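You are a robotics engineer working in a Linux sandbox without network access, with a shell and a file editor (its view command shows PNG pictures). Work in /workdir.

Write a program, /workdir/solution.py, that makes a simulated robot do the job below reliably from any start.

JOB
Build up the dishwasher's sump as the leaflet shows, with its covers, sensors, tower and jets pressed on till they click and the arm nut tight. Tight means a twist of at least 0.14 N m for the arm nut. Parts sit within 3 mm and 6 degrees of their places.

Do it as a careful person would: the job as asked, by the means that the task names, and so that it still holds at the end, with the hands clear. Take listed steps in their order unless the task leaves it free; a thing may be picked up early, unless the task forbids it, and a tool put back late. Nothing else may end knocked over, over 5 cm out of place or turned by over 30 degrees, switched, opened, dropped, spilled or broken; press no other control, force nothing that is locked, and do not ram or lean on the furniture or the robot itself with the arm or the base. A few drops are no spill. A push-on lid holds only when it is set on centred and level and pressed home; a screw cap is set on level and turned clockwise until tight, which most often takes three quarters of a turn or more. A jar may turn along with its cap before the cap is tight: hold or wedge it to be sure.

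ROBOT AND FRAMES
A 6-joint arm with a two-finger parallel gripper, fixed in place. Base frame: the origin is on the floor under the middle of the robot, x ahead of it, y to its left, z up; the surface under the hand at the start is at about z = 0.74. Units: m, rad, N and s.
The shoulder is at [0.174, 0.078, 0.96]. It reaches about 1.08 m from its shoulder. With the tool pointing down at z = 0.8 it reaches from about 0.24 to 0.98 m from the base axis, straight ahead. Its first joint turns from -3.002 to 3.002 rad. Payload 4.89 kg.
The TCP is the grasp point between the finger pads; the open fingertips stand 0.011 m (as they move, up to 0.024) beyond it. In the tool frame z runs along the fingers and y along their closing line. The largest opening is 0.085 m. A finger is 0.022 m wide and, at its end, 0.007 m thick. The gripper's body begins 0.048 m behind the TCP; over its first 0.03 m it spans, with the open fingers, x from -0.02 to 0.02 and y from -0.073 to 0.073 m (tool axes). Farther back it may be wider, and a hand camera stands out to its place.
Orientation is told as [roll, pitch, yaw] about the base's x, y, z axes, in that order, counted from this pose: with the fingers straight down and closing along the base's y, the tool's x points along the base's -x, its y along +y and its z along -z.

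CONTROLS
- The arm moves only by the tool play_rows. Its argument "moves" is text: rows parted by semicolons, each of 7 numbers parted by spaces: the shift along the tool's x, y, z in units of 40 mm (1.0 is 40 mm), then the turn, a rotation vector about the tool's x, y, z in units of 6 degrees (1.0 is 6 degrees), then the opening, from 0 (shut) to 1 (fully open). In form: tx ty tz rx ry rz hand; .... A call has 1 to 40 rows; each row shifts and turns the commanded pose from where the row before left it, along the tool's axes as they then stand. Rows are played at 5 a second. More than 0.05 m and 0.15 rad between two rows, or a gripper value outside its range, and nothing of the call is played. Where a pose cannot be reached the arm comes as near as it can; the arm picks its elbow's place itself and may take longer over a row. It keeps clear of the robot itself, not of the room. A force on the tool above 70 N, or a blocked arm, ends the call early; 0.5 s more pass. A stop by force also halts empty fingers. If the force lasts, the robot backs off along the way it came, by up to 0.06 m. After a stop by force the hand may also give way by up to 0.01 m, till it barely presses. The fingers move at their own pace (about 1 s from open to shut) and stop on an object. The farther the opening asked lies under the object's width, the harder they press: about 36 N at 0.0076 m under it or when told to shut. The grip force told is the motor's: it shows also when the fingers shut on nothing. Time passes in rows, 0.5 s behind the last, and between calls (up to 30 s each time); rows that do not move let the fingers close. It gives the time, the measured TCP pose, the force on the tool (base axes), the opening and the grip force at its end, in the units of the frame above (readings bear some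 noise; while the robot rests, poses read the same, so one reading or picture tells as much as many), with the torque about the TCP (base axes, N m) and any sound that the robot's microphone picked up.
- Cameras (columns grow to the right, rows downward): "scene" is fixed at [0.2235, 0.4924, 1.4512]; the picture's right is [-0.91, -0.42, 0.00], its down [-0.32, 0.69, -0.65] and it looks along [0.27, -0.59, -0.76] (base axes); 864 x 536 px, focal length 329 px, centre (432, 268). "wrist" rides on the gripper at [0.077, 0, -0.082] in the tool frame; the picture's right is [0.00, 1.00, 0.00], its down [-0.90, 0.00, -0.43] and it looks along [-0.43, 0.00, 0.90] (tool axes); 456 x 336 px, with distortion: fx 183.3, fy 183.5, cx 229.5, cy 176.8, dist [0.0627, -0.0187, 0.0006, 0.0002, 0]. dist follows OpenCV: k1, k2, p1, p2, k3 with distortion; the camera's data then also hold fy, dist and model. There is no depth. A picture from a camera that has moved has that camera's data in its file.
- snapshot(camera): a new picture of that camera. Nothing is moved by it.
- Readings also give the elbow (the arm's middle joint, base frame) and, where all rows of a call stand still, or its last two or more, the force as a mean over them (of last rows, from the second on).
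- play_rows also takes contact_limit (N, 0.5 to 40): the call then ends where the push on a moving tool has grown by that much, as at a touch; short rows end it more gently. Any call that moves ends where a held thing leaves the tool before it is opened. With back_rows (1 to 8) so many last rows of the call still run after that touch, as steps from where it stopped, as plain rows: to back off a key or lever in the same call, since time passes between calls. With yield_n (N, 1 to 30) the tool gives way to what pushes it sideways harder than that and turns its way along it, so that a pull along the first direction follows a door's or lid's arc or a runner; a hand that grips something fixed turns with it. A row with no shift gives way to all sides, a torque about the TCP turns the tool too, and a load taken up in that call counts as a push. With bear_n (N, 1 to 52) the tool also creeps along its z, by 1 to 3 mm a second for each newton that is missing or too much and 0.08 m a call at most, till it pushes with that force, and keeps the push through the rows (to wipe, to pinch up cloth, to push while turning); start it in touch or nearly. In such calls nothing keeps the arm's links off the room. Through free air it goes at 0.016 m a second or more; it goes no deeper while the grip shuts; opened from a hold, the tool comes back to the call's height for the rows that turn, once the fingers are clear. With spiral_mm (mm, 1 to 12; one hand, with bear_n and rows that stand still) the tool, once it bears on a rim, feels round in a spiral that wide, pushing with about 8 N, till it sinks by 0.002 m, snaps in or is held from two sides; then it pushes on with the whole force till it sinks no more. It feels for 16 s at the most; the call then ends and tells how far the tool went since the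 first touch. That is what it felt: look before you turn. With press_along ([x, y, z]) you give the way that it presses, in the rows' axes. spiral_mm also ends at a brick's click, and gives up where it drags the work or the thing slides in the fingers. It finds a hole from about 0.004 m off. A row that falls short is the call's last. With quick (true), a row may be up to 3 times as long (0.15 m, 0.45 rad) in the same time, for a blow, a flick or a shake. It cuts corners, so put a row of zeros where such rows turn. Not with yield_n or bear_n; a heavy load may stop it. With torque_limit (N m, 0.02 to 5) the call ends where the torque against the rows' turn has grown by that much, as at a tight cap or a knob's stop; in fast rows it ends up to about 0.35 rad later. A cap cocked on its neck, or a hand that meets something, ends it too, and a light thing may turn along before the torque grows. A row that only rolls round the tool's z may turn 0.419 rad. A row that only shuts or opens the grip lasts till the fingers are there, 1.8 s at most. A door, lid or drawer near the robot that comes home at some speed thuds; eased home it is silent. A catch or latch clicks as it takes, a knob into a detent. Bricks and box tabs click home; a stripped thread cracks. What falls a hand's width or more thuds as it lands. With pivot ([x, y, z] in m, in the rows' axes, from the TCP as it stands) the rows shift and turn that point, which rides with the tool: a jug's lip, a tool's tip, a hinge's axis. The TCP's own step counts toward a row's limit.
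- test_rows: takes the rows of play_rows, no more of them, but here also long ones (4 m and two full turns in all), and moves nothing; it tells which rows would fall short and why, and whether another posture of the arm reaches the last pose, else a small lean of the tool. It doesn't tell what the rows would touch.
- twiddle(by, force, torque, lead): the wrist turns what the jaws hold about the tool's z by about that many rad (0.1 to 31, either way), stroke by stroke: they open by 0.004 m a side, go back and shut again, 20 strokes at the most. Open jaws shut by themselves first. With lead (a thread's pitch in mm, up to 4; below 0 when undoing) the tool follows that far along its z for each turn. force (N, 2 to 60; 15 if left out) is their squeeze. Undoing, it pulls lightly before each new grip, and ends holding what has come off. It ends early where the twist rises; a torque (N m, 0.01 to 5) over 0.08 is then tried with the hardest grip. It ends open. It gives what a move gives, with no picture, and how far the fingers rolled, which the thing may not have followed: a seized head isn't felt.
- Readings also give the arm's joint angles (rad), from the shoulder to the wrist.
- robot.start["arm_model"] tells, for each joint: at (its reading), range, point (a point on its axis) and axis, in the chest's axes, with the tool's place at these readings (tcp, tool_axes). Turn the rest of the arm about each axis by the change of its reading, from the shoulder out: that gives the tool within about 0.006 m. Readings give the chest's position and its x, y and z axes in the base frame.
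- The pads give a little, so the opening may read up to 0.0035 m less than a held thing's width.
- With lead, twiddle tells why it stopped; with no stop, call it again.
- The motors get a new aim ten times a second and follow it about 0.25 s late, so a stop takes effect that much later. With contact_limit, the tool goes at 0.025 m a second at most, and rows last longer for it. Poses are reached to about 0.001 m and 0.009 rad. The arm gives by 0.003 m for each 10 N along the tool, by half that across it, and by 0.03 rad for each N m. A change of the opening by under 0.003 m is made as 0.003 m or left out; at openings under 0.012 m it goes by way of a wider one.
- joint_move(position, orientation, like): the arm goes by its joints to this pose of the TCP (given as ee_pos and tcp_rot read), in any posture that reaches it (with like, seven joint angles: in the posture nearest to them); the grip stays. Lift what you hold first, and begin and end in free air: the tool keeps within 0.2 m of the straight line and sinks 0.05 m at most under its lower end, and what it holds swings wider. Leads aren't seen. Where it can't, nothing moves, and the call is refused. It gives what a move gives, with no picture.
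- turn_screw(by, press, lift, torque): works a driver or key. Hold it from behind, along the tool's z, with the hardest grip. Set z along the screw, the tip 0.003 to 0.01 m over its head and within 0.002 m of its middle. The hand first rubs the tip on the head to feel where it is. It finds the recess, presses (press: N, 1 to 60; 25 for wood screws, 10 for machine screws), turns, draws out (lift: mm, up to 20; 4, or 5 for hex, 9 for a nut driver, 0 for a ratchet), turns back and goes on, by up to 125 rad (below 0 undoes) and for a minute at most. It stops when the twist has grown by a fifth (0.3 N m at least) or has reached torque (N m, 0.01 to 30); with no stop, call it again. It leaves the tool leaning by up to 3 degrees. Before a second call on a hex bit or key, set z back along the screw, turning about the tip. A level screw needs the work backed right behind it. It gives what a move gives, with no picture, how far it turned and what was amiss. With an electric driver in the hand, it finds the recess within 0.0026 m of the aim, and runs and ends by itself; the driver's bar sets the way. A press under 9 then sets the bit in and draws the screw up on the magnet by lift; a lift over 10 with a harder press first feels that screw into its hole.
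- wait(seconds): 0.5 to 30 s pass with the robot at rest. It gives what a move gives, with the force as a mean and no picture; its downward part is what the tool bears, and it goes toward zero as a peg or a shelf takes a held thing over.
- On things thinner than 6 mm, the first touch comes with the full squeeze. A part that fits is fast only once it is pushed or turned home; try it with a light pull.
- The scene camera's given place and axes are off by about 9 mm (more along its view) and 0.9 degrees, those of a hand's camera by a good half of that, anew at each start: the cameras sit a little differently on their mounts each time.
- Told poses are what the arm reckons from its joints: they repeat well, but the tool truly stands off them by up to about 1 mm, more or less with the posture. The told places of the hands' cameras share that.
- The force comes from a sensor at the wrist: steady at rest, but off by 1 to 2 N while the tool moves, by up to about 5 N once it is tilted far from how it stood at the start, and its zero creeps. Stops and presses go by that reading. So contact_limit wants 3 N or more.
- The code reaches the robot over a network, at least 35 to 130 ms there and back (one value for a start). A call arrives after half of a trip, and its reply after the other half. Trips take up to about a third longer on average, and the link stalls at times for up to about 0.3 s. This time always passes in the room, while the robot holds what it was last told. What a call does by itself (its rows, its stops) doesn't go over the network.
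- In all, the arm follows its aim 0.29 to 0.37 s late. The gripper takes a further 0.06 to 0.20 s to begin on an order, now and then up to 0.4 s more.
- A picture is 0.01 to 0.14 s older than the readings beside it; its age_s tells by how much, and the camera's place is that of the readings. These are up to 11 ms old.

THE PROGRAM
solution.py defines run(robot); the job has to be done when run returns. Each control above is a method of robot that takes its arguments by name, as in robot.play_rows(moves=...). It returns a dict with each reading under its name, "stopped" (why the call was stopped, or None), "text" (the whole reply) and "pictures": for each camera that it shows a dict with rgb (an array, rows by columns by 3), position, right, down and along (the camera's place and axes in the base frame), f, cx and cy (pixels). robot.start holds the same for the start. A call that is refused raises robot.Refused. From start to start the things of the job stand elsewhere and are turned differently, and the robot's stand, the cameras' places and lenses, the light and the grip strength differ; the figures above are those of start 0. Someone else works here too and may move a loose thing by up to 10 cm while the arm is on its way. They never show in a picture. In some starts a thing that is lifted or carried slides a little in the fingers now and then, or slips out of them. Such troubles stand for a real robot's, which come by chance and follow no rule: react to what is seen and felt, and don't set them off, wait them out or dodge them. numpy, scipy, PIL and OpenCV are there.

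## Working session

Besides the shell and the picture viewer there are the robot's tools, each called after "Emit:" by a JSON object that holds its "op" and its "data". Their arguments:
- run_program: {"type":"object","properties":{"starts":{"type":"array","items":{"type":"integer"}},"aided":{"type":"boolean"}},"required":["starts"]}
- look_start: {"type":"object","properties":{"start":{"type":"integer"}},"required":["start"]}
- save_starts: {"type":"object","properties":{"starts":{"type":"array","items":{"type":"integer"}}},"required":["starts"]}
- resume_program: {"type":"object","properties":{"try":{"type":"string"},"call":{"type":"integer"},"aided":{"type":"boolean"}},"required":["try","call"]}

Start 0 reads:
clock: 0.0
ee_pos: [0.4823, -0.3746, 1.0687]
tcp_rot: [0.0, 0.0, 0.003]
force: [0.0, 0.0, 0.0]
wrist_torque: [0.0, 0.0, 0.0]
finger_gap: 0.0851
gripper_force: 0.2
joint angles: [-0.965, 0.148, 0.0, 1.6, 1.749, 1.571, -0.969]
elbow: [0.1009, -0.048, 1.3802]
chest position: [-0.0, 0.0003, 0.9599]
chest axes: [[1.0, 0.0, 0.0], [0.0, 1.0, 0.0], [0.0, 0.0, 1.0]]
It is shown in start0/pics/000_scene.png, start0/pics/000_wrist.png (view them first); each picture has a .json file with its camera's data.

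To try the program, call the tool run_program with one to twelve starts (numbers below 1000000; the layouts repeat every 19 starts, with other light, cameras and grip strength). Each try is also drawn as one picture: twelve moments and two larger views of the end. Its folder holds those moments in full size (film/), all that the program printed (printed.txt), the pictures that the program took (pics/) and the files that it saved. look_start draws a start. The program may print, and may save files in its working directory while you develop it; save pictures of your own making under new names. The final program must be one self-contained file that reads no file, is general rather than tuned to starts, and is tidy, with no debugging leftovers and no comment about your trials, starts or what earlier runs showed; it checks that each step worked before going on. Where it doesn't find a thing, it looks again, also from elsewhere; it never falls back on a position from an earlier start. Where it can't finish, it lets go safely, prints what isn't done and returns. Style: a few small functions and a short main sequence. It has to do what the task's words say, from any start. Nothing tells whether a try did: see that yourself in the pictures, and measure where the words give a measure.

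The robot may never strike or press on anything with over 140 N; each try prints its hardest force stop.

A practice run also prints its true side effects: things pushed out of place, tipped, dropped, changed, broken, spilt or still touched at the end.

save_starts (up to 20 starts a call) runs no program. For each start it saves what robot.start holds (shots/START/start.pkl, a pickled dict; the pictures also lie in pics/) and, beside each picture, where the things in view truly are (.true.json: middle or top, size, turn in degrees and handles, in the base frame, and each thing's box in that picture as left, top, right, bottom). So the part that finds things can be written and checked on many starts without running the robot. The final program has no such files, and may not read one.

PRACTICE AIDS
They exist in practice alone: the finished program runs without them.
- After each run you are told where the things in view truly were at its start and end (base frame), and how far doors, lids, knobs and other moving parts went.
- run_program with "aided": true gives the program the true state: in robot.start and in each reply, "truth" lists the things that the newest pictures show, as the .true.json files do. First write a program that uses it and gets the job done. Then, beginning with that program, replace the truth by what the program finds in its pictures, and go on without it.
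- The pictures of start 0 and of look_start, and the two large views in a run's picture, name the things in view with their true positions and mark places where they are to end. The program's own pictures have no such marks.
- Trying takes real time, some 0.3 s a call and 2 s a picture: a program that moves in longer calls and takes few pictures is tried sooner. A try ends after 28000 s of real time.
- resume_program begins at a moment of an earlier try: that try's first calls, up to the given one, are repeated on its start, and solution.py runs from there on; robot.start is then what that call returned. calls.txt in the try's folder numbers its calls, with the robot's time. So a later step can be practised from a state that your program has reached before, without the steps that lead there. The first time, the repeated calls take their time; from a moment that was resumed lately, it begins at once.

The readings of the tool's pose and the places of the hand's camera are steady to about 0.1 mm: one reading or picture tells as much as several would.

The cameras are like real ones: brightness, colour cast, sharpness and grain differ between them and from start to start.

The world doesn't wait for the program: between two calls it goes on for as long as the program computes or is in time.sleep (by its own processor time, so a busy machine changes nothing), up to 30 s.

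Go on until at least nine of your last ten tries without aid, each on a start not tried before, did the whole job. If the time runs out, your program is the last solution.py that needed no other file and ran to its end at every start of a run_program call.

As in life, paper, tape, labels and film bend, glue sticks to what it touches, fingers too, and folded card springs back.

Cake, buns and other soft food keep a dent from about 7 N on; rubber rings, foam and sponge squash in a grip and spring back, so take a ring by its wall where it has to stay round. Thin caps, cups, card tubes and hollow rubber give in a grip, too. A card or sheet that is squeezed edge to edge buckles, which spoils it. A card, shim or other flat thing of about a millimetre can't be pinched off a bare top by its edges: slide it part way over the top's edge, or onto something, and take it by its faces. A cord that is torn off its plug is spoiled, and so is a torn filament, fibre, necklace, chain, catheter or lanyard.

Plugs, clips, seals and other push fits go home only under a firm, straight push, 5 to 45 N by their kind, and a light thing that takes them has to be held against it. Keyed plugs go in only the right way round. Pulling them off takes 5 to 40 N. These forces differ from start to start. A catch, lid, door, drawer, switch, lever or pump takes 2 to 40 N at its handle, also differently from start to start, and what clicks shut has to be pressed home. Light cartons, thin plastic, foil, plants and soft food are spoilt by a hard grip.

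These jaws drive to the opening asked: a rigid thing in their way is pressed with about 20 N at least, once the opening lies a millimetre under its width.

```bash
cd /workdir; ls -laR . | head -50; cat start0/pics/*.json; nproc; free -g; python3 -c "import sys,cv2,numpy,scipy;print(sys.version,cv2.__version__,numpy.__version__,scipy.__version__)"
```

```text
.:
total 16
drwxr-xr-x  4 agent agent 4096 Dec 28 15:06 .
drwxr-xr-x 22 root  root  4096 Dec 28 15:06 ..
drwxr-xr-x  2 agent agent 4096 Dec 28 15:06 pics
drwxr-xr-x  3 agent agent 4096 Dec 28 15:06 start0

./pics:
total 8
drwxr-xr-x 2 agent agent 4096 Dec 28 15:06 .
drwxr-xr-x 4 agent agent 4096 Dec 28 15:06 ..

./start0:
total 12
drwxr-xr-x 3 agent agent 4096 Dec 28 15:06 .
drwxr-xr-x 4 agent agent 4096 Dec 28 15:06 ..
drwxr-xr-x 2 agent agent 4096 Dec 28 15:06 pics

./start0/pics:
total 1000
drwxr-xr-x 2 agent agent   4096 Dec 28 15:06 .
drwxr-xr-x 3 agent agent   4096 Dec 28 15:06 ..
-rw-r--r-- 1 agent agent    198 Jan  1  1970 000_scene.json
-rw-r--r-- 1 agent agent 807522 Jan  1  1970 000_scene.png
-rw-r--r-- 1 agent agent    273 Jan  1  1970 000_wrist.json
-rw-r--r-- 1 agent agent 195167 Jan  1  1970 000_wrist.png
{"position": [0.2235, 0.4924, 1.4512], "right": [-0.9097, -0.4153, 0.0], "down": [-0.3159, 0.6921, -0.649], "along": [0.2695, -0.5904, -0.7608], "f": 329.2, "cx": 432.0, "cy": 268.0, "age_s": 0.043}{"position": [0.4063, -0.3741, 1.15], "right": [-0.0022, 1.0, -0.0004], "down": [0.9029, 0.0022, 0.4299], "along": [0.4299, 0.0005, -0.9029], "f": 183.3, "cx": 229.5, "cy": 176.8, "fy": 183.5, "dist": [0.0627, -0.0187, 0.0006, 0.0002, 0], "model": "radial", "age_s": 0.032}2
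               total        used        free      shared  buff/cache   available
Mem:               3           0           3           0           0           3
Swap:              0           0           0
3.13.15 (main, Aug  5 2026, 12:25:43) [GCC 15.3.0] 4.12.0 2.3.5 1.16.1
```

View /workdir/start0/pics/000_scene.png

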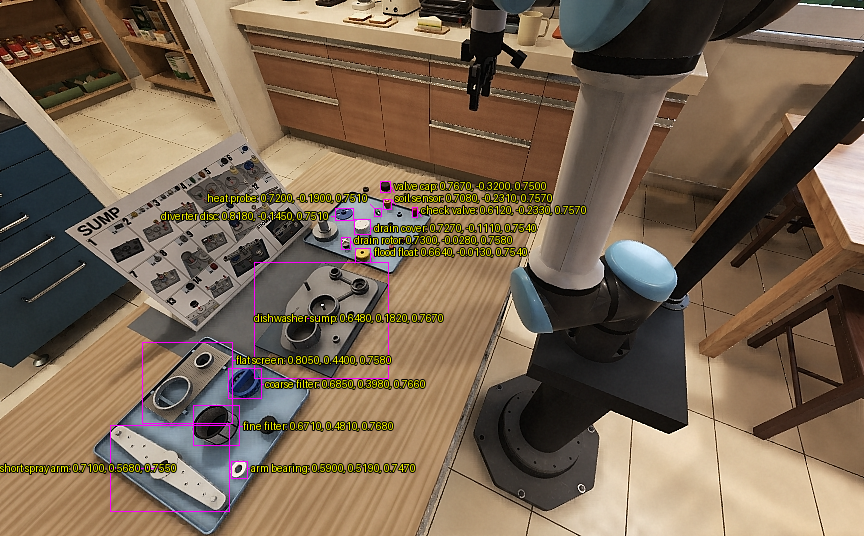

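View /workdir/start0/pics/000_wrist.png

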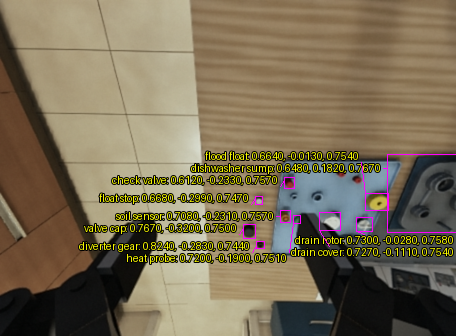

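Emit:
{"op": "save_starts", "data": {"starts": [0,1,2,3,4,5,6,7,8,9,10,11,12,13,14,15,16,17,18]}}

```text
shots/0: start.pkl, pics/000_scene.true.json, pics/000_wrist.true.json
shots/1: start.pkl, pics/000_scene.true.json, pics/000_wrist.true.json
shots/2: start.pkl, pics/000_scene.true.json, pics/000_wrist.true.json
shots/3: start.pkl, pics/000_scene.true.json, pics/000_wrist.true.json
shots/4: start.pkl, pics/000_scene.true.json, pics/000_wrist.true.json
shots/5: start.pkl, pics/000_scene.true.json, pics/000_wrist.true.json
shots/6: start.pkl, pics/000_scene.true.json, pics/000_wrist.true.json
shots/7: start.pkl, pics/000_scene.true.json, pics/000_wrist.true.json
shots/8: start.pkl, pics/000_scene.true.json, pics/000_wrist.true.json
shots/9: start.pkl, pics/000_scene.true.json, pics/000_wrist.true.json
shots/10: start.pkl, pics/000_scene.true.json, pics/000_wrist.true.json
shots/11: start.pkl, pics/000_scene.true.json, pics/000_wrist.true.json
shots/12: start.pkl, pics/000_scene.true.json, pics/000_wrist.true.json
shots/13: start.pkl, pics/000_scene.true.json, pics/000_wrist.true.json
shots/14: start.pkl, pics/000_scene.true.json, pics/000_wrist.true.json
shots/15: start.pkl, pics/000_scene.true.json, pics/000_wrist.true.json
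shots/16: start.pkl, pics/000_scene.true.json, pics/000_wrist.true.json
shots/17: start.pkl, pics/000_scene.true.json, pics/000_wrist.true.json
shots/18: start.pkl, pics/000_scene.true.json, pics/000_wrist.true.json
```

Emit:
{"op": "look_start", "data": {"start": 1}}

```text
clock: 0.0
ee_pos: [0.5605, -0.0847, 1.0749]
tcp_rot: [0.0, 0.0, 0.0]
force: [0.0, 0.0, 0.0]
wrist_torque: [0.0, 0.0, 0.0]
finger_gap: 0.0853
gripper_force: 0.1
joint angles: [-0.435, 0.009, 0.0, 1.737, 1.744, 1.571, -0.435]
elbow: [0.066, 0.0048, 1.385]
chest position: [-0.0001, 0.0001, 0.96]
chest axes: [[1.0, 0.0, 0.0], [0.0, 1.0, 0.0], [0.0, 0.0, 1.0]]
pictures: runs/002_start1/pics/000_scene.png, runs/002_start1/pics/000_wrist.png
```

```bash
cd /workdir; ls -R shots/0 runs; cat shots/0/pics/000_scene.true.json; echo; cat shots/0/pics/000_wrist.true.json; python3 -c "
import pickle
d=pickle.load(open('shots/0/start.pkl','rb'))
for k,v in d.items():
    if k=='pictures':
        for c,p in v.items(): print(c,{a:(b if a!='rgb' else b.shape) for a,b in p.items()})
    else: print(k,v)
"
```

```text
runs:
002_start1

runs/002_start1:
pics

runs/002_start1/pics:
000_scene.json
000_scene.png
000_wrist.json
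000_wrist.png

shots/0:
pics
start.pkl

shots/0/pics:
000_scene.json
000_scene.png
000_scene.true.json
000_wrist.json
000_wrist.png
000_wrist.true.json
{"time_s": 0.0, "things": [{"name": "dishwasher sump", "centre": [0.648, 0.182, 0.767], "size": [0.27, 0.205, 0.055], "yaw": -87.0, "tilt": 0, "foot_top_z": [0.74, 0.795], "box": [254, 262, 388, 378]}, {"name": "check valve", "centre": [0.612, -0.233, 0.757], "size": [0.018, 0.018, 0.027], "yaw": 26.0, "tilt": 0, "foot_top_z": [0.744, 0.771], "box": [412, 207, 417, 217]}, {"name": "drain rotor", "centre": [0.73, -0.028, 0.758], "size": [0.027, 0.027, 0.028], "yaw": -90.0, "tilt": 0, "foot_top_z": [0.744, 0.771], "box": [341, 237, 350, 249]}, {"name": "flood float", "centre": [0.664, -0.013, 0.754], "size": [0.04, 0.04, 0.02], "yaw": 49.0, "tilt": 0, "foot_top_z": [0.744, 0.764], "box": [355, 248, 370, 262]}, {"name": "diverter gear", "centre": [0.824, -0.283, 0.744], "size": [0.019, 0.019, 0.009], "yaw": 13.0, "tilt": 0, "foot_top_z": [0.74, 0.749]}, {"name": "diverter disc", "centre": [0.818, -0.145, 0.751], "size": [0.055, 0.055, 0.014], "yaw": -90.0, "tilt": 0, "foot_top_z": [0.744, 0.758], "box": [335, 208, 353, 220]}, {"name": "fine filter", "centre": [0.671, 0.481, 0.768], "size": [0.058, 0.058, 0.049], "yaw": -109.0, "tilt": 0, "foot_top_z": [0.744, 0.793], "box": [193, 405, 239, 445]}, {"name": "flat screen", "centre": [0.805, 0.44, 0.758], "size": [0.15, 0.086, 0.013], "yaw": -90.0, "tilt": 0, "foot_top_z": [0.752, 0.765], "box": [142, 342, 232, 423]}, {"name": "coarse filter", "centre": [0.685, 0.398, 0.766], "size": [0.058, 0.058, 0.044], "yaw": -90.0, "tilt": 0, "foot_top_z": [0.744, 0.788], "box": [228, 368, 261, 398]}, {"name": "arm bearing", "centre": [0.59, 0.519, 0.747], "size": [0.026, 0.026, 0.006], "yaw":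 93.0, "tilt": 0, "foot_top_z": [0.744, 0.75], "box": [231, 461, 247, 478]}, {"name": "short spray arm", "centre": [0.71, 0.568, 0.755], "size": [0.28, 0.044, 0.022], "yaw": 0.0, "tilt": 0, "foot_top_z": [0.744, 0.766], "box": [110, 425, 229, 511]}, {"name": "valve cap", "centre": [0.767, -0.32, 0.75], "size": [0.032, 0.032, 0.02], "yaw": -39.0, "tilt": 0, "foot_top_z": [0.74, 0.76], "box": [380, 181, 390, 192]}, {"name": "drain cover", "centre": [0.727, -0.111, 0.754], "size": [0.045, 0.045, 0.021], "yaw": 169.0, "tilt": 0, "foot_top_z": [0.744, 0.765], "box": [354, 219, 370, 234]}, {"name": "float stop", "centre": [0.668, -0.299, 0.747], "size": [0.017, 0.017, 0.014], "yaw": 151.0, "tilt": 0, "foot_top_z": [0.74, 0.754]}, {"name": "soil sensor", "centre": [0.708, -0.231, 0.757], "size": [0.023, 0.023, 0.027], "yaw": -3.0, "tilt": 0, "foot_top_z": [0.744, 0.771], "box": [383, 199, 391, 209]}, {"name": "heat probe", "centre": [0.72, -0.19, 0.751], "size": [0.014, 0.014, 0.028], "yaw": 80.0, "tilt": 90, "foot_top_z": [0.744, 0.758], "box": [374, 208, 381, 216]}]}
{"time_s": 0.0, "things": [{"name": "dishwasher sump", "centre": [0.648, 0.182, 0.767], "size": [0.27, 0.205, 0.055], "yaw": -87.0, "tilt": 0, "foot_top_z": [0.74, 0.795], "box": [387, 154, 475, 232]}, {"name": "check valve", "centre": [0.612, -0.233, 0.757], "size": [0.018, 0.018, 0.027], "yaw": 26.0, "tilt": 0, "foot_top_z": [0.744, 0.771], "box": [284, 177, 294, 188]}, {"name": "drain rotor", "centre": [0.73, -0.028, 0.758], "size": [0.027, 0.027, 0.028], "yaw": -90.0, "tilt": 0, "foot_top_z": [0.744, 0.771], "box": [356, 217, 372, 231]}, {"name": "flood float", "centre": [0.664, -0.013, 0.754], "size": [0.04, 0.04, 0.02], "yaw": 49.0, "tilt": 0, "foot_top_z": [0.744, 0.764], "box": [365, 193, 388, 210]}, {"name":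 "diverter gear", "centre": [0.824, -0.283, 0.744], "size": [0.019, 0.019, 0.009], "yaw": 13.0, "tilt": 0, "foot_top_z": [0.74, 0.749], "box": [256, 241, 264, 248]}, {"name": "diverter disc", "centre": [0.818, -0.145, 0.751], "size": [0.055, 0.055, 0.014], "yaw": -90.0, "tilt": 0, "foot_top_z": [0.744, 0.758]}, {"name": "fine filter", "centre": [0.671, 0.481, 0.768], "size": [0.058, 0.058, 0.049], "yaw": -109.0, "tilt": 0, "foot_top_z": [0.744, 0.793]}, {"name": "flat screen", "centre": [0.805, 0.44, 0.758], "size": [0.15, 0.086, 0.013], "yaw": -90.0, "tilt": 0, "foot_top_z": [0.752, 0.765]}, {"name": "coarse filter", "centre": [0.685, 0.398, 0.766], "size": [0.058, 0.058, 0.044], "yaw": -90.0, "tilt": 0, "foot_top_z": [0.744, 0.788]}, {"name": "arm bearing", "centre": [0.59, 0.519, 0.747], "size": [0.026, 0.026, 0.006], "yaw": 93.0, "tilt": 0, "foot_top_z": [0.744, 0.75]}, {"name": "short spray arm", "centre": [0.71, 0.568, 0.755], "size": [0.28, 0.044, 0.022], "yaw": 0.0, "tilt": 0, "foot_top_z": [0.744, 0.766]}, {"name": "valve cap", "centre": [0.767, -0.32, 0.75], "size": [0.032, 0.032, 0.02], "yaw": -39.0, "tilt": 0, "foot_top_z": [0.74, 0.76], "box": [243, 224, 255, 238]}, {"name": "drain cover", "centre": [0.727, -0.111, 0.754], "size": [0.045, 0.045, 0.021], "yaw": 169.0, "tilt": 0, "foot_top_z": [0.744, 0.765], "box": [319, 212, 340, 230]}, {"name": "float stop", "centre": [0.668, -0.299, 0.747], "size": [0.017, 0.017, 0.014], "yaw": 151.0, "tilt": 0, "foot_top_z": [0.74, 0.754], "box": [255, 196, 262, 204]}, {"name": "soil sensor", "centre": [0.708, -0.231, 0.757], "size": [0.023, 0.023, 0.027], "yaw": -3.0, "tilt": 0, "foot_top_z": [0.744, 0.771], "box": [280, 210, 290, 222]}, {"name": "heat probe", "centre": [0.72, -0.19, 0.751], "size": [0.014, 0.014, 0.028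], "yaw": 80.0, "tilt": 90, "foot_top_z": [0.744, 0.758], "box": [293, 215, 300, 223]}]}stopped None
text clock: 0.0
ee_pos: [0.4823, -0.3746, 1.0687]
tcp_rot: [0.0, 0.0, 0.003]
force: [0.0, 0.0, 0.0]
wrist_torque: [0.0, 0.0, 0.0]
finger_gap: 0.0851
gripper_force: 0.2
joint angles: [-0.965, 0.148, 0.0, 1.6, 1.749, 1.571, -0.969]
elbow: [0.1009, -0.048, 1.3802]
chest position: [-0.0, 0.0003, 0.9599]
chest axes: [[1.0, 0.0, 0.0], [0.0, 1.0, 0.0], [0.0, 0.0, 1.0]]
clock 0.0
ee_pos [0.4823, -0.3746, 1.0687]
tcp_rot [0.0, 0.0, 0.003]
force [0.0, 0.0, 0.0]
wrist_torque [0.0, 0.0, 0.0]
finger_gap 0.0851
gripper_force 0.2
joint angles [-0.965, 0.148, 0.0, 1.6, 1.749, 1.571, -0.969]
elbow [0.1009, -0.048, 1.3802]
chest position [-0.0, 0.0003, 0.9599]
chest axes [[1.0, 0.0, 0.0], [0.0, 1.0, 0.0], [0.0, 0.0, 1.0]]
scene {'position': array([0.2235, 0.4924, 1.4512]), 'right': array([-0.9097, -0.4153,  0.    ]), 'down': array([-0.3159,  0.6921, -0.649 ]), 'along': array([ 0.2695, -0.5904, -0.7608]), 'f': 329.2, 'cx': 432.0, 'cy': 268.0, 'age_s': 0.043, 'rgb': (536, 864, 3)}
wrist {'position': array([ 0.4063, -0.3741,  1.15  ]), 'right': array([-2.2e-03,  1.0e+00, -4.0e-04]), 'down': array([0.9029, 0.0022, 0.4299]), 'along': array([ 4.299e-01,  5.000e-04, -9.029e-01]), 'f': 183.3, 'cx': 229.5, 'cy': 176.8, 'fy': 183.5, 'dist': array([ 0.0627, -0.0187,  0.0006,  0.0002,  0.    ]), 'model': 'radial', 'age_s': 0.032, 'rgb': (336, 456, 3)}
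arm_model {'at': [-0.96517, 0.148, 0.0, 1.60117, 1.74899, 1.57132, -0.96796], 'range': [[-2.96706, 2.96706], [-1.65806, 1.95477], [0.0, 0.0], [0.03491, 2.86234], [-1.15192, 4.76475], [-2.96706, 2.96706], [-3.05433, 3.05433]], 'point': [[0.06, 0.0, 0.0], [0.1735, 0.0786, 0.0], [0.1735, 0.0786, 0.0], [0.1014, -0.0475, 0.4204], [0.3211, -0.3647, 0.3508], [0.4255, -0.2924, 0.3508], [0.4824, -0.3746, 0.2508]], 'axis': [[0.0, 0.0, 1.0], [0.8221, 0.5693, 0.0], [0.0, 0.0, 0.0], [0.8221, 0.5693, 0.0], [-0.8221, -0.5693, 0.0], [-0.5693, 0.8221, 0.0002], [-0.0005, -0.0001, -1.0]], 'slides': [False, False, False, False, False, False, False], 'tcp': [0.4823, -0.3746, 0.1087], 'tool_axes': [[-1.0, -0.0028, 0.0005], [-0.0028, 1.0, -0.0001], [-0.0005, -0.0001, -1.0]]}
```

View /workdir/runs/002_start1/pics/000_scene.png

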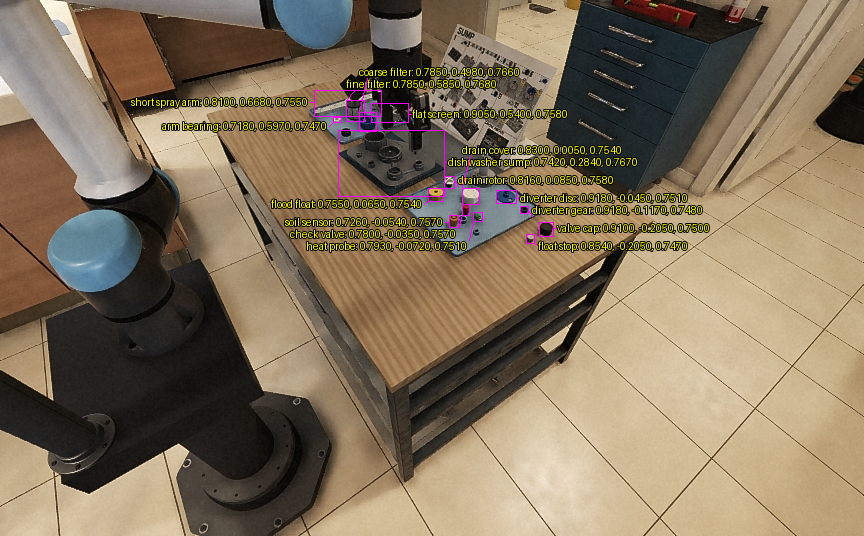

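View /workdir/runs/002_start1/pics/000_wrist.png

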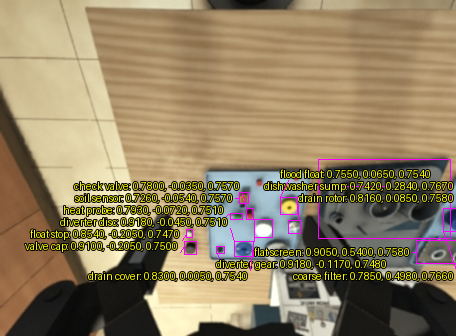

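```bash
cd /workdir; mkdir -p tmp; cat > tmp/a.py <<'E'
import json,numpy as np,pickle,cv2
names=set()
T={}
for s in range(19):
    t={}
    for c in('scene','wrist'):
        for th in json.load(open(f'shots/{s}/pics/000_{c}.true.json'))['things']:
            t[th['name']]=th
    T[s]=t; names|=set(t)
for n in sorted(names):
    print(n)
    for s in range(19):
        if n in T[s]:
            th=T[s][n]; su=T[s]['dishwasher sump']['centre']
            print('  ',s,th['centre'],'rel',np.round(np.array(th['centre'])-su,3)[:2],th['size'],th['yaw'],th['tilt'],th['foot_top_z'],{k:v for k,v in th.items() if k not in('name','centre','size','yaw','tilt','foot_top_z','box')} or '')
E
python3 tmp/a.py | cut -c1-130 | head -150
```

```text
arm bearing
   0 [0.59, 0.519, 0.747] rel [-0.058  0.337] [0.026, 0.026, 0.006] 93.0 0 [0.744, 0.75] 
   1 [0.718, 0.597, 0.747] rel [-0.024  0.313] [0.026, 0.026, 0.006] 76.0 0 [0.744, 0.75] 
   2 [0.604, 0.368, 0.747] rel [-0.052  0.18 ] [0.026, 0.026, 0.006] -105.0 0 [0.744, 0.75] 
   3 [0.658, 0.547, 0.747] rel [-0.039  0.306] [0.026, 0.026, 0.006] 106.0 0 [0.744, 0.75] 
   4 [0.628, 0.566, 0.747] rel [0.    0.182] [0.026, 0.026, 0.006] 9.0 0 [0.744, 0.75] 
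   5 [0.592, 0.6, 0.747] rel [-0.076  0.326] [0.026, 0.026, 0.006] -90.0 0 [0.744, 0.75] 
   6 [0.626, 0.589, 0.747] rel [-0.042  0.31 ] [0.026, 0.026, 0.006] -46.0 0 [0.744, 0.75] 
   8 [0.66, 0.472, 0.747] rel [-0.022  0.293] [0.026, 0.026, 0.006] -62.0 0 [0.744, 0.75] 
   9 [0.837, 0.378, 0.747] rel [0.091 0.198] [0.026, 0.026, 0.006] -11.0 0 [0.744, 0.75] 
   10 [0.592, 0.65, 0.747] rel [-0.078  0.32 ] [0.026, 0.026, 0.006] -90.0 0 [0.744, 0.75] 
   11 [0.667, 0.629, 0.747] rel [-0.008  0.294] [0.026, 0.026, 0.006] -36.0 0 [0.744, 0.75] 
   12 [0.605, 0.545, 0.747] rel [-0.055  0.218] [0.026, 0.026, 0.006] -68.0 0 [0.744, 0.75] 
   13 [0.612, 0.473, 0.747] rel [-0.036  0.196] [0.026, 0.026, 0.006] -43.0 0 [0.744, 0.75] 
   14 [0.576, 0.542, 0.747] rel [-0.064  0.313] [0.026, 0.026, 0.006] -29.0 0 [0.744, 0.75] 
   15 [0.642, 0.6, 0.747] rel [-0.027  0.31 ] [0.026, 0.026, 0.006] -90.0 0 [0.744, 0.75] 
   16 [0.665, 0.533, 0.747] rel [-0.052  0.197] [0.026, 0.026, 0.006] 64.0 0 [0.744, 0.75] 
   17 [0.592, 0.6, 0.747] rel [-0.043  0.315] [0.026, 0.026, 0.006] -90.0 0 [0.744, 0.75] 
   18 [0.642, 0.65, 0.747] rel [-0.057  0.315] [0.026, 0.026, 0.006] -90.0 0 [0.744, 0.75] 
check valve
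   0 [0.612, -0.233, 0.757] rel [-0.036 -0.415] [0.018, 0.018, 0.027] 26.0 0 [0.744, 0.771] 
   1 [0.78, -0.035, 0.757] rel [ 0.038 -0.319] [0.018, 0.018, 0.027] -139.0 0 [0.744, 0.771] 
   2 [0.613, -0.173, 0.757] rel [-0.043 -0.361] [0.018, 0.018, 0.027] -75.0 0 [0.744, 0.771] 
   3 [0.685, -0.259, 0.753] rel [-0.012 -0.5  ] [0.018, 0.018, 0.027] 163.0 0 [0.74, 0.767] 
   4 [0.629, 0.069, 0.757] rel [ 0.001 -0.315] [0.018, 0.018, 0.027] -119.0 0 [0.744, 0.771] 
   5 [0.653, -0.173, 0.753] rel [-0.015 -0.447] [0.018, 0.018, 0.027] 13.0 0 [0.74, 0.767] 
   6 [0.78, -0.06, 0.757] rel [ 0.112 -0.339] [0.018, 0.018, 0.027] -90.0 0 [0.744, 0.771] 
   7 [0.857, -0.307, 0.753] rel [ 0.202 -0.504] [0.018, 0.018, 0.027] 171.0 0 [0.74, 0.767] 
   8 [0.82, -0.295, 0.753] rel [ 0.138 -0.474] [0.018, 0.018, 0.027] -81.0 0 [0.74, 0.767] 
   9 [0.819, -0.191, 0.757] rel [ 0.073 -0.371] [0.018, 0.018, 0.027] 5.0 0 [0.744, 0.771] 
   10 [0.705, -0.18, 0.753] rel [ 0.035 -0.51 ] [0.018, 0.018, 0.027] 5.0 0 [0.74, 0.767] 
   11 [0.71, 0.057, 0.757] rel [ 0.035 -0.278] [0.018, 0.018, 0.027] -105.0 0 [0.744, 0.771] 
   12 [0.608, -0.181, 0.753] rel [-0.052 -0.508] [0.018, 0.018, 0.027] -131.0 0 [0.74, 0.767] 
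   13 [0.682, -0.049, 0.757] rel [ 0.034 -0.326] [0.018, 0.018, 0.027] -171.0 0 [0.744, 0.771] 
   14 [0.62, -0.057, 0.757] rel [-0.02  -0.286] [0.018, 0.018, 0.027] 85.0 0 [0.744, 0.771] 
   15 [0.863, -0.226, 0.753] rel [ 0.194 -0.516] [0.018, 0.018, 0.027] -82.0 0 [0.74, 0.767] 
   16 [0.656, -0.018, 0.757] rel [-0.061 -0.354] [0.018, 0.018, 0.027] 68.0 0 [0.744, 0.771] 
   17 [0.675, -0.02, 0.757] rel [ 0.04  -0.305] [0.018, 0.018, 0.027] 92.0 0 [0.744, 0.771] 
   18 [0.695, -0.136, 0.753] rel [-0.004 -0.471] [0.018, 0.018, 0.027] 87.0 0 [0.74, 0.767] 
coarse filter
   0 [0.685, 0.398, 0.766] rel [0.037 0.216] [0.058, 0.058, 0.044] -90.0 0 [0.744, 0.788] 
   1 [0.785, 0.498, 0.766] rel [0.043 0.214] [0.058, 0.058, 0.044] -90.0 0 [0.744, 0.788] 
   2 [0.708, 0.391, 0.766] rel [0.052 0.203] [0.058, 0.058, 0.044] -112.0 0 [0.744, 0.788] 
   3 [0.745, 0.463, 0.766] rel [0.048 0.222] [0.058, 0.058, 0.044] 91.0 0 [0.744, 0.788] 
   4 [0.685, 0.598, 0.766] rel [0.057 0.214] [0.058, 0.058, 0.044] -90.0 0 [0.744, 0.788] 
   5 [0.685, 0.498, 0.766] rel [0.017 0.224] [0.058, 0.058, 0.044] -90.0 0 [0.744, 0.788] 
   6 [0.735, 0.498, 0.766] rel [0.067 0.219] [0.058, 0.058, 0.044] -90.0 0 [0.744, 0.788] 
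   7 [0.735, 0.398, 0.766] rel [0.08  0.201] [0.058, 0.058, 0.044] -90.0 0 [0.744, 0.788] 
   8 [0.762, 0.388, 0.766] rel [0.08  0.209] [0.058, 0.058, 0.044] 80.0 0 [0.744, 0.788] 
   9 [0.776, 0.397, 0.766] rel [0.03  0.217] [0.058, 0.058, 0.044] -90.0 0 [0.744, 0.788] 
   10 [0.685, 0.548, 0.766] rel [0.015 0.218] [0.058, 0.058, 0.044] -90.0 0 [0.744, 0.788] 
   11 [0.735, 0.548, 0.766] rel [0.06  0.213] [0.058, 0.058, 0.044] -90.0 0 [0.744, 0.788] 
   12 [0.685, 0.548, 0.766] rel [0.025 0.221] [0.058, 0.058, 0.044] -90.0 0 [0.744, 0.788] 
   13 [0.685, 0.498, 0.766] rel [0.037 0.221] [0.058, 0.058, 0.044] -90.0 0 [0.744, 0.788] 
   14 [0.685, 0.448, 0.766] rel [0.045 0.219] [0.058, 0.058, 0.044] -90.0 0 [0.744, 0.788] 
   15 [0.735, 0.498, 0.766] rel [0.066 0.208] [0.058, 0.058, 0.044] -90.0 0 [0.744, 0.788] 
   16 [0.735, 0.548, 0.766] rel [0.018 0.212] [0.058, 0.058, 0.044] -90.0 0 [0.744, 0.788] 
   17 [0.685, 0.498, 0.766] rel [0.05  0.213] [0.058, 0.058, 0.044] -90.0 0 [0.744, 0.788] 
   18 [0.748, 0.549, 0.766] rel [0.049 0.214] [0.058, 0.058, 0.044] -6.0 0 [0.744, 0.788] 
dishwasher sump
   0 [0.648, 0.182, 0.767] rel [0. 0.] [0.27, 0.205, 0.055] -87.0 0 [0.74, 0.795] 
   1 [0.742, 0.284, 0.767] rel [0. 0.] [0.27, 0.205, 0.055] -85.0 0 [0.74, 0.795] 
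   2 [0.656, 0.188, 0.767] rel [0. 0.] [0.27, 0.205, 0.055] -95.0 0 [0.74, 0.795] 
   3 [0.697, 0.241, 0.767] rel [0. 0.] [0.27, 0.205, 0.055] -86.0 0 [0.74, 0.795] 
   4 [0.628, 0.384, 0.767] rel [0. 0.] [0.27, 0.205, 0.055] -93.0 0 [0.74, 0.795] 
   5 [0.668, 0.274, 0.767] rel [0. 0.] [0.27, 0.205, 0.055] -86.0 0 [0.74, 0.795] 
   6 [0.668, 0.279, 0.767] rel [0. 0.] [0.27, 0.205, 0.055] 12.0 0 [0.74, 0.795] 
   7 [0.655, 0.197, 0.767] rel [0. 0.] [0.27, 0.205, 0.055] 168.0 0 [0.74, 0.795] 
   8 [0.682, 0.179, 0.767] rel [0. 0.] [0.27, 0.205, 0.055] -94.0 0 [0.74, 0.795] 
   9 [0.746, 0.18, 0.767] rel [0. 0.] [0.27, 0.205, 0.055] 91.0 0 [0.74, 0.795] 
   10 [0.67, 0.33, 0.767] rel [0. 0.] [0.27, 0.205, 0.055] -90.0 0 [0.74, 0.795] 
   11 [0.675, 0.335, 0.767] rel [0. 0.] [0.27, 0.205, 0.055] -98.0 0 [0.74, 0.795] 
   12 [0.66, 0.327, 0.767] rel [0. 0.] [0.27, 0.205, 0.055] -87.0 0 [0.74, 0.795] 
   13 [0.648, 0.277, 0.767] rel [0. 0.] [0.27, 0.205, 0.055] -90.0 0 [0.74, 0.795] 
   14 [0.64, 0.229, 0.767] rel [0. 0.] [0.27, 0.205, 0.055] -99.0 0 [0.74, 0.795] 
   15 [0.669, 0.29, 0.767] rel [0. 0.] [0.27, 0.205, 0.055] -89.0 0 [0.74, 0.795] 
   16 [0.717, 0.336, 0.767] rel [0. 0.] [0.27, 0.205, 0.055] -90.0 0 [0.74, 0.795] 
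   17 [0.635, 0.285, 0.767] rel [0. 0.] [0.27, 0.205, 0.055] -86.0 0 [0.74, 0.795] 
   18 [0.699, 0.335, 0.767] rel [0. 0.] [0.27, 0.205, 0.055] -83.0 0 [0.74, 0.795] 
diverter disc
   0 [0.818, -0.145, 0.751] rel [ 0.17  -0.327] [0.055, 0.055, 0.014] -90.0 0 [0.744, 0.758] 
   1 [0.918, -0.045, 0.751] rel [ 0.176 -0.329] [0.055, 0.055, 0.014] -90.0 0 [0.744, 0.758] 
   2 [0.818, -0.145, 0.751] rel [ 0.162 -0.333] [0.055, 0.055, 0.014] -90.0 0 [0.744, 0.758] 
   3 [0.868, -0.095, 0.751] rel [ 0.171 -0.336] [0.055, 0.055, 0.014] -90.0 0 [0.744, 0.758] 
   4 [0.818, 0.055, 0.751] rel [ 0.19  -0.329] [0.055, 0.055, 0.014] -90.0 0 [0.744, 0.758] 
   5 [0.818, -0.045, 0.751] rel [ 0.15  -0.319] [0.055, 0.055, 0.014] -90.0 0 [0.744, 0.758] 
   6 [0.868, -0.045, 0.751] rel [ 0.2   -0.324] [0.055, 0.055, 0.014] -90.0 0 [0.744, 0.758] 
   7 [0.868, -0.145, 0.751] rel [ 0.213 -0.342] [0.055, 0.055, 0.014] -90.0 0 [0.744, 0.758] 
   8 [0.868, -0.145, 0.751] rel [ 0.186 -0.324] [0.055, 0.055, 0.014] -90.0 0 [0.744, 0.758] 
   9 [0.918, -0.145, 0.751] rel [ 0.172 -0.325] [0.055, 0.055, 0.014] -90.0 0 [0.744, 0.758] 
   10 [0.818, 0.005, 0.751] rel [ 0.148 -0.325] [0.055, 0.055, 0.014] -90.0 0 [0.744, 0.758] 
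   11 [0.868, 0.005, 0.751] rel [ 0.193 -0.33 ] [0.055, 0.055, 0.014] -90.0 0 [0.744, 0.758] 
   12 [0.818, 0.005, 0.751] rel [ 0.158 -0.322] [0.055, 0.055, 0.014] -90.0 0 [0.744, 0.758] 
   13 [0.818, -0.045, 0.751] rel [ 0.17  -0.322] [0.055, 0.055, 0.014] -90.0 0 [0.744, 0.758] 
   14 [0.818, -0.095, 0.751] rel [ 0.178 -0.324] [0.055, 0.055, 0.014] -90.0 0 [0.744, 0.758] 
   15 [0.868, -0.045, 0.751] rel [ 0.199 -0.335] [0.055, 0.055, 0.014] -90.0 0 [0.744, 0.758] 
   16 [0.868, 0.005, 0.751] rel [ 0.151 -0.331] [0.055, 0.055, 0.014] -90.0 0 [0.744, 0.758] 
   17 [0.818, -0.045, 0.751] rel [ 0.183 -0.33 ] [0.055, 0.055, 0.014] -90.0 0 [0.744, 0.758] 
   18 [0.868, 0.005, 0.751] rel [ 0.169 -0.33 ] [0.055, 0.055, 0.014] -90.0 0 [0.744, 0.758] 
diverter gear
   0 [0.824, -0.283, 0.744] rel [ 0.176 -0.465] [0.019, 0.019, 0.009] 13.0 0 [0.74, 0.749] 
   1 [0.918, -0.117, 0.748] rel [ 0.176 -0.401] [0.019, 0.019, 0.009] -90.0 0 [0.744, 0.753] 
   2 [0.818, -0.217, 0.748] rel [ 0.162 -0.405] [0.019, 0.019, 0.009] -90.0 0 [0.744, 0.753] 
   3 [0.868, -0.167, 0.748] rel [ 0.171 -0.408] [0.019, 0.019, 0.009] -90.0 0 [0.744, 0.753] 
   4 [0.818, -0.017, 0.748] rel [ 0.19  -0.401] [0.019, 0.019, 0.009] -90.0 0 [0.744, 0.753] 
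   5 [0.771, -0.201, 0.744] rel [ 0.103 -0.475] [0.019, 0.019, 0.009] 170.0 0 [0.74, 0.749] 
   6 [0.868, -0.117, 0.748] rel [ 0.2   -0.396] [0.019, 0.019, 0.009] -90.0 0 [0.744, 0.753] 
   7 [0.868, -0.217, 0.748] rel [ 0.213 -0.414] [0.019, 0.019, 0.009] -90.0 0 [0.744, 0.753] 
   8 [0.868, -0.217, 0.748] rel [ 0.186 -0.396] [0.019, 0.019, 0.009] -90.0 0 [0.744, 0.753] 
   9 [0.918, -0.217, 0.748] rel [ 0.172 -0.397] [0.019, 0.019, 0.009] -90.0 0 [0.744, 0.753] 
   10 [0.818, -0.067, 0.748] rel [ 0.148 -0.397] [0.019, 0.019, 0.009] -90.0 0 [0.744, 0.753] 
   11 [0.868, -0.067, 0.748] rel [ 0.193 -0.402] [0.019, 0.019, 0.009] -90.0 0 [0.744, 0.753] 
   12 [0.818, -0.067, 0.748] rel [ 0.158 -0.394] [0.019, 0.019, 0.009] -90.0 0 [0.744, 0.753] 
   13 [0.818, -0.117, 0.748] rel [ 0.17  -0.394] [0.019, 0.019, 0.009] -90.0 0 [0.744, 0.753] 
   14 [0.818, -0.167, 0.748] rel [ 0.178 -0.396] [0.019, 0.019, 0.009] -90.0 0 [0.744, 0.753] 
   15 [0.868, -0.117, 0.748] rel [ 0.199 -0.407] [0.019, 0.019, 0.009] -90.0 0 [0.744, 0.753] 
   16 [0.868, -0.067, 0.748] rel [ 0.151 -0.403] [0.019, 0.019, 0.009] -90.0 0 [0.744, 0.753] 
   17 [0.818, -0.117, 0.748] rel [ 0.183 -0.402] [0.019, 0.019, 0.009] -90.0 0 [0.744, 0.753] 
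   18 [0.868, -0.067, 0.748] rel [ 0.169 -0.402] [0.019, 0.019, 0.009] -90.0 0 [0.744, 0.753] 
drain cover
   0 [0.727, -0.111, 0.754] rel [ 0.079 -0.293] [0.045, 0.045, 0.021] 169.0 0 [0.744, 0.765] 
   1 [0.83, 0.005, 0.754] rel [ 0.088 -0.279] [0.045, 0.045, 0.021] -90.0 0 [0.744, 0.765] 
   2 [0.73, -0.095, 0.754] rel [ 0.074 -0.283] [0.045, 0.045, 0.021] -90.0 0 [0.744, 0.765] 
   3 [0.78, -0.045, 0.754] rel [ 0.083 -0.286] [0.045, 0.045, 0.021] -90.0 0 [0.744, 0.765] 
   4 [0.73, 0.105, 0.754] rel [ 0.102 -0.279] [0.045, 0.045, 0.021] -90.0 0 [0.744, 0.765] 
   5 [0.73, -0.03, 0.754] rel [ 0.062 -0.304] [0.045, 0.045, 0.021] 9.0 0 [0.744, 0.765] 
   6 [0.78, 0.005, 0.754] rel [ 0.112 -0.274] [0.045, 0.045, 0.021] -90.0 0 [0.744, 0.765] 
   7 [0.78, -0.095, 0.754] rel [ 0.125 -0.292] [0.045, 0.045, 0.021] -90.0 0 [0.744, 0.765] 
   8 [0.78, -0.095, 0.754] rel [ 0.098 -0.274] [0.045, 0.045, 0.021] -90.0 0 [0.744, 0.765] 
   9 [0.83, -0.095, 0.754] rel [ 0.084 -0.275] [0.045, 0.045, 0.021] -90.0 0 [0.744, 0.765] 
   10 [0.713, 0.039, 0.754] rel [ 0.043 -0.291] [0.045, 0.045, 0.021] 131.0 0 [0.744, 0.765] 
   11 [0.78, 0.055, 0.754] rel [ 0.105 -0.28 ] [0.045, 0.045, 0.021] -90.0 0 [0.744, 0.765] 
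   12 [0.721, 0.057, 0.754] rel [ 0.061 -0.27 ] [0.045, 0.045, 0.021] 145.0 0 [0.744, 0.765] 
   13 [0.73, 0.005, 0.754] rel [ 0.082 -0.272] [0.045, 0.045, 0.021] -90.0 0 [0.744, 0.765] 
   14 [0.698, -0.065, 0.754] rel [ 0.058 -0.294] [0.045, 0.045, 0.021] 115.0 0 [0.744, 0.765] 
   15 [0.78, 0.005, 0.754] rel [ 0.111 -0.285] [0.045, 0.045, 0.021] -90.0 0 [0.744, 0.765] 
   16 [0.764, 0.01, 0.754] rel [ 0.047 -0.326] [0.045, 0.045, 0.021] 164.0 0 [0.744, 0.765] 
   17 [0.73, 0.005, 0.754] rel [ 0.095 -0.28 ] [0.045, 0.045, 0.021] -90.0 0 [0.744, 0.765] 
   18 [0.78, 0.055, 0.754] rel [ 0.081 -0.28 ] [0.045, 0.045, 0.021] -90.0 0 [0.744, 0.765] 
drain rotor
   0 [0.73, -0.028, 0.758] rel [ 0.082 -0.21 ] [0.027, 0.027, 0.028] -90.0 0 [0.744, 0.771] 
   1 [0.816, 0.085, 0.758] rel [ 0.074 -0.199] [0.027, 0.027, 0.028] 19.0 0 [0.744, 0.771] 
   2 [0.73, -0.028, 0.758] rel [ 0.074 -0.216] [0.027, 0.027, 0.028] -90.0 0 [0.744, 0.771] 
   3 [0.78, 0.022, 0.758] rel [ 0.083 -0.219] [0.027, 0.027, 0.028] -90.0 0 [0.744, 0.771] 
   4 [0.73, 0.172, 0.758] rel [ 0.102 -0.212] [0.027, 0.027, 0.028] -90.0 0 [0.744, 0.771] 
   5 [0.73, 0.072, 0.758] rel [ 0.062 -0.202] [0.027, 0.027, 0.028] -90.0 0 [0.744, 0.771] 
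   6 [0.78, 0.072, 0.758] rel [ 0.112 -0.207] [0.027, 0.027, 0.028] -90.0 0 [0.744, 0.771] 
   7 [0.78, -0.028, 0.758] rel [ 0.125 -0.225] [0.027, 0.027, 0.028] -90.0 0 [0.744, 0.771] 
   8 [0.772, -0.013, 0.758] rel [ 0.09  -0.192] [0.027, 0.027, 0.028] -31.0 0 [0.744, 0.771] 
   9 [0.842, -0.006, 0.758] rel [ 0.096 -0.186] [0.027, 0.027, 0.028] 114.0 0 [0.744, 0.771] Exception ignored on flushing sys.stdout:
BrokenPipeError: [Errno 32] Broken pipe
```

```bash
cd /workdir; cat > tmp/b.py <<'E'
import json,numpy as np,pickle,cv2
ims=[]
for s in range(19):
    d=pickle.load(open(f'shots/{s}/start.pkl','rb'))
    p=d['pictures']['scene']; w=d['pictures']['wrist']
    print(s,d['ee_pos'],p['position'],p['f'],p['rgb'].shape,w['rgb'].shape,w['f'],w['cx'],w['cy'],w['dist'],np.round(w['position']-np.array(d['ee_pos']),4), w['along'],d['chest position'])
    im=cv2.resize(p['rgb'][:,:,::-1],(480,298),interpolation=cv2.INTER_AREA)
    cv2.putText(im,str(s),(5,25),0,0.9,(0,255,255),2)
    ims.append(im)
ims.append(np.zeros_like(ims[0]))
cv2.imwrite('tmp/all.jpg',np.vstack([np.hstack(ims[i*4:i*4+4]) for i in range(5)]))
E
python3 tmp/b.py
```

```text
0 [0.4823, -0.3746, 1.0687] [0.2235 0.4924 1.4512] 329.2 (536, 864, 3) (336, 456, 3) 183.3 229.5 176.8 [ 0.0627 -0.0187  0.0006  0.0002  0.    ] [-0.076   0.0005  0.0813] [ 4.299e-01  5.000e-04 -9.029e-01] [-0.0, 0.0003, 0.9599]
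1 [0.5605, -0.0847, 1.0749] [ 0.225  -0.643   1.4519] 397.8 (536, 864, 3) (336, 456, 3) 183.3 229.5 176.8 [ 0.0627 -0.0187  0.0006  0.0002  0.    ] [-0.0771 -0.0009  0.0814] [ 0.4305  0.0022 -0.9026] [-0.0001, 0.0001, 0.96]
2 [0.4614, 0.2142, 1.0065] [0.4054 0.644  1.2915] 376.7 (536, 864, 3) (336, 456, 3) 183.3 229.5 176.8 [ 0.0627 -0.0187  0.0006  0.0002  0.    ] [-0.0775  0.0011  0.0813] [ 0.4323 -0.0016 -0.9017] [0.0001, 0.0001, 0.9603]
3 [0.5461, 0.3454, 1.0586] [ 0.4025 -0.6396  1.4544] 434.0 (536, 864, 3) (336, 456, 3) 183.3 229.5 176.8 [ 0.0627 -0.0187  0.0006  0.0002  0.    ] [-0.0781  0.0004  0.0814] [ 4.300e-01  9.000e-04 -9.028e-01] [0.0001, 0.0001, 0.9599]
4 [0.3845, 0.329, 1.0433] [0.4004 0.6455 1.4495] 413.7 (536, 864, 3) (336, 456, 3) 183.3 229.5 176.8 [ 0.0627 -0.0187  0.0006  0.0002  0.    ] [-0.0783 -0.0001  0.0816] [ 4.297e-01  7.000e-04 -9.030e-01] [-0.0, -0.0001, 0.96]
5 [0.4052, -0.2085, 1.0604] [0.2266 0.4937 1.292 ] 337.3 (536, 864, 3) (336, 456, 3) 183.3 229.5 176.8 [ 0.0627 -0.0187  0.0006  0.0002  0.    ] [-0.0778  0.0012  0.0814] [ 0.4298 -0.0014 -0.903 ] [0.0, 0.0002, 0.9599]
6 [0.5609, 0.0072, 1.0539] [0.405  0.4959 1.4505] 384.3 (536, 864, 3) (336, 456, 3) 183.3 229.5 176.8 [ 0.0627 -0.0187  0.0006  0.0002  0.    ] [-0.0766 -0.0011  0.0816] [ 4.300e-01  1.000e-04 -9.028e-01] [0.0003, 0.0, 0.96]
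7 [0.3418, 0.2757, 1.0421] [ 0.2212 -0.638   1.2972] 344.4 (536, 864, 3) (336, 456, 3) 183.3 229.5 176.8 [ 0.0627 -0.0187  0.0006  0.0002  0.    ] [-0.0757  0.0001  0.0815] [ 4.305e-01  1.000e-04 -9.026e-01] [0.0001, -0.0, 0.9599]
8 [0.604, 0.1948, 1.0471] [ 0.2212 -0.6397  1.454 ] 353.0 (536, 864, 3) (336, 456, 3) 183.3 229.5 176.8 [ 0.0627 -0.0187  0.0006  0.0002  0.    ] [-0.076  -0.0003  0.0813] [ 4.290e-01  4.000e-04 -9.033e-01] [0.0001, -0.0001, 0.9601]
9 [0.5323, 0.345, 1.0376] [0.0576 0.5004 1.4511] 399.1 (536, 864, 3) (336, 456, 3) 183.3 229.5 176.8 [ 0.0627 -0.0187  0.0006  0.0002  0.    ] [-0.0776 -0.0011  0.0813] [ 4.283e-01  3.000e-04 -9.036e-01] [0.0001, 0.0, 0.96]
10 [0.514, -0.1565, 0.997] [0.2244 0.6421 1.2923] 356.1 (536, 864, 3) (336, 456, 3) 183.3 229.5 176.8 [ 0.0627 -0.0187  0.0006  0.0002  0.    ] [-0.0778  0.0004  0.0814] [ 0.4296  0.0011 -0.903 ] [-0.0, 0.0, 0.96]
11 [0.5481, 0.1169, 1.0421] [0.2237 0.6431 1.4513] 426.9 (536, 864, 3) (336, 456, 3) 183.3 229.5 176.8 [ 0.0627 -0.0187  0.0006  0.0002  0.    ] [-0.0771 -0.0013  0.0811] [ 4.285e-01 -2.000e-04 -9.035e-01] [0.0001, -0.0001, 0.9599]
12 [0.4425, 0.4065, 1.0608] [ 0.3976 -0.6397  1.4542] 406.4 (536, 864, 3) (336, 456, 3) 183.3 229.5 176.8 [ 0.0627 -0.0187  0.0006  0.0002  0.    ] [-0.077  -0.0012  0.0812] [ 0.4312  0.001  -0.9022] [0.0001, -0.0, 0.9601]
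13 [0.5994, 0.1461, 0.9997] [0.0574 0.4936 1.2932] 364.0 (536, 864, 3) (336, 456, 3) 183.3 229.5 176.8 [ 0.0627 -0.0187  0.0006  0.0002  0.    ] [-0.0774  0.0011  0.0812] [ 0.4313 -0.0011 -0.9022] [0.0002, -0.0, 0.96]
14 [0.3897, 0.2504, 0.9974] [0.4072 0.4972 1.4512] 382.8 (536, 864, 3) (336, 456, 3) 183.3 229.5 176.8 [ 0.0627 -0.0187  0.0006  0.0002  0.    ] [-0.076   0.      0.0814] [ 4.307e-01  5.000e-04 -9.025e-01] [-0.0001, -0.0001, 0.9601]
15 [0.4124, 0.223, 1.0799] [0.0616 0.4957 1.2981] 340.7 (536, 864, 3) (336, 456, 3) 183.3 229.5 176.8 [ 0.0627 -0.0187  0.0006  0.0002  0.    ] [-0.0762 -0.0005  0.0811] [ 0.4321 -0.0016 -0.9018] [-0.0, -0.0, 0.9599]
16 [0.2903, 0.4934, 1.0393] [ 0.402  -0.6384  1.2964] 348.6 (536, 864, 3) (336, 456, 3) 183.3 229.5 176.8 [ 0.0627 -0.0187  0.0006  0.0002  0.    ] [-0.0779  0.0005  0.0814] [ 4.308e-01 -2.000e-04 -9.025e-01] [-0.0003, -0.0, 0.9601]
17 [0.5975, -0.2148, 1.0926] [0.226  0.4934 1.2923] 301.1 (536, 864, 3) (336, 456, 3) 183.3 229.5 176.8 [ 0.0627 -0.0187  0.0006  0.0002  0.    ] [-0.0769 -0.0011  0.0813] [ 4.287e-01  5.000e-04 -9.034e-01] [0.0001, -0.0, 0.9601]
18 [0.5694, -0.0496, 0.9969] [0.2299 0.4968 1.2939] 406.1 (536, 864, 3) (336, 456, 3) 183.3 229.5 176.8 [ 0.0627 -0.0187  0.0006  0.0002  0.    ] [-0.076   0.      0.0812] [ 4.306e-01 -2.000e-04 -9.025e-01] [0.0001, 0.0, 0.96]
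```

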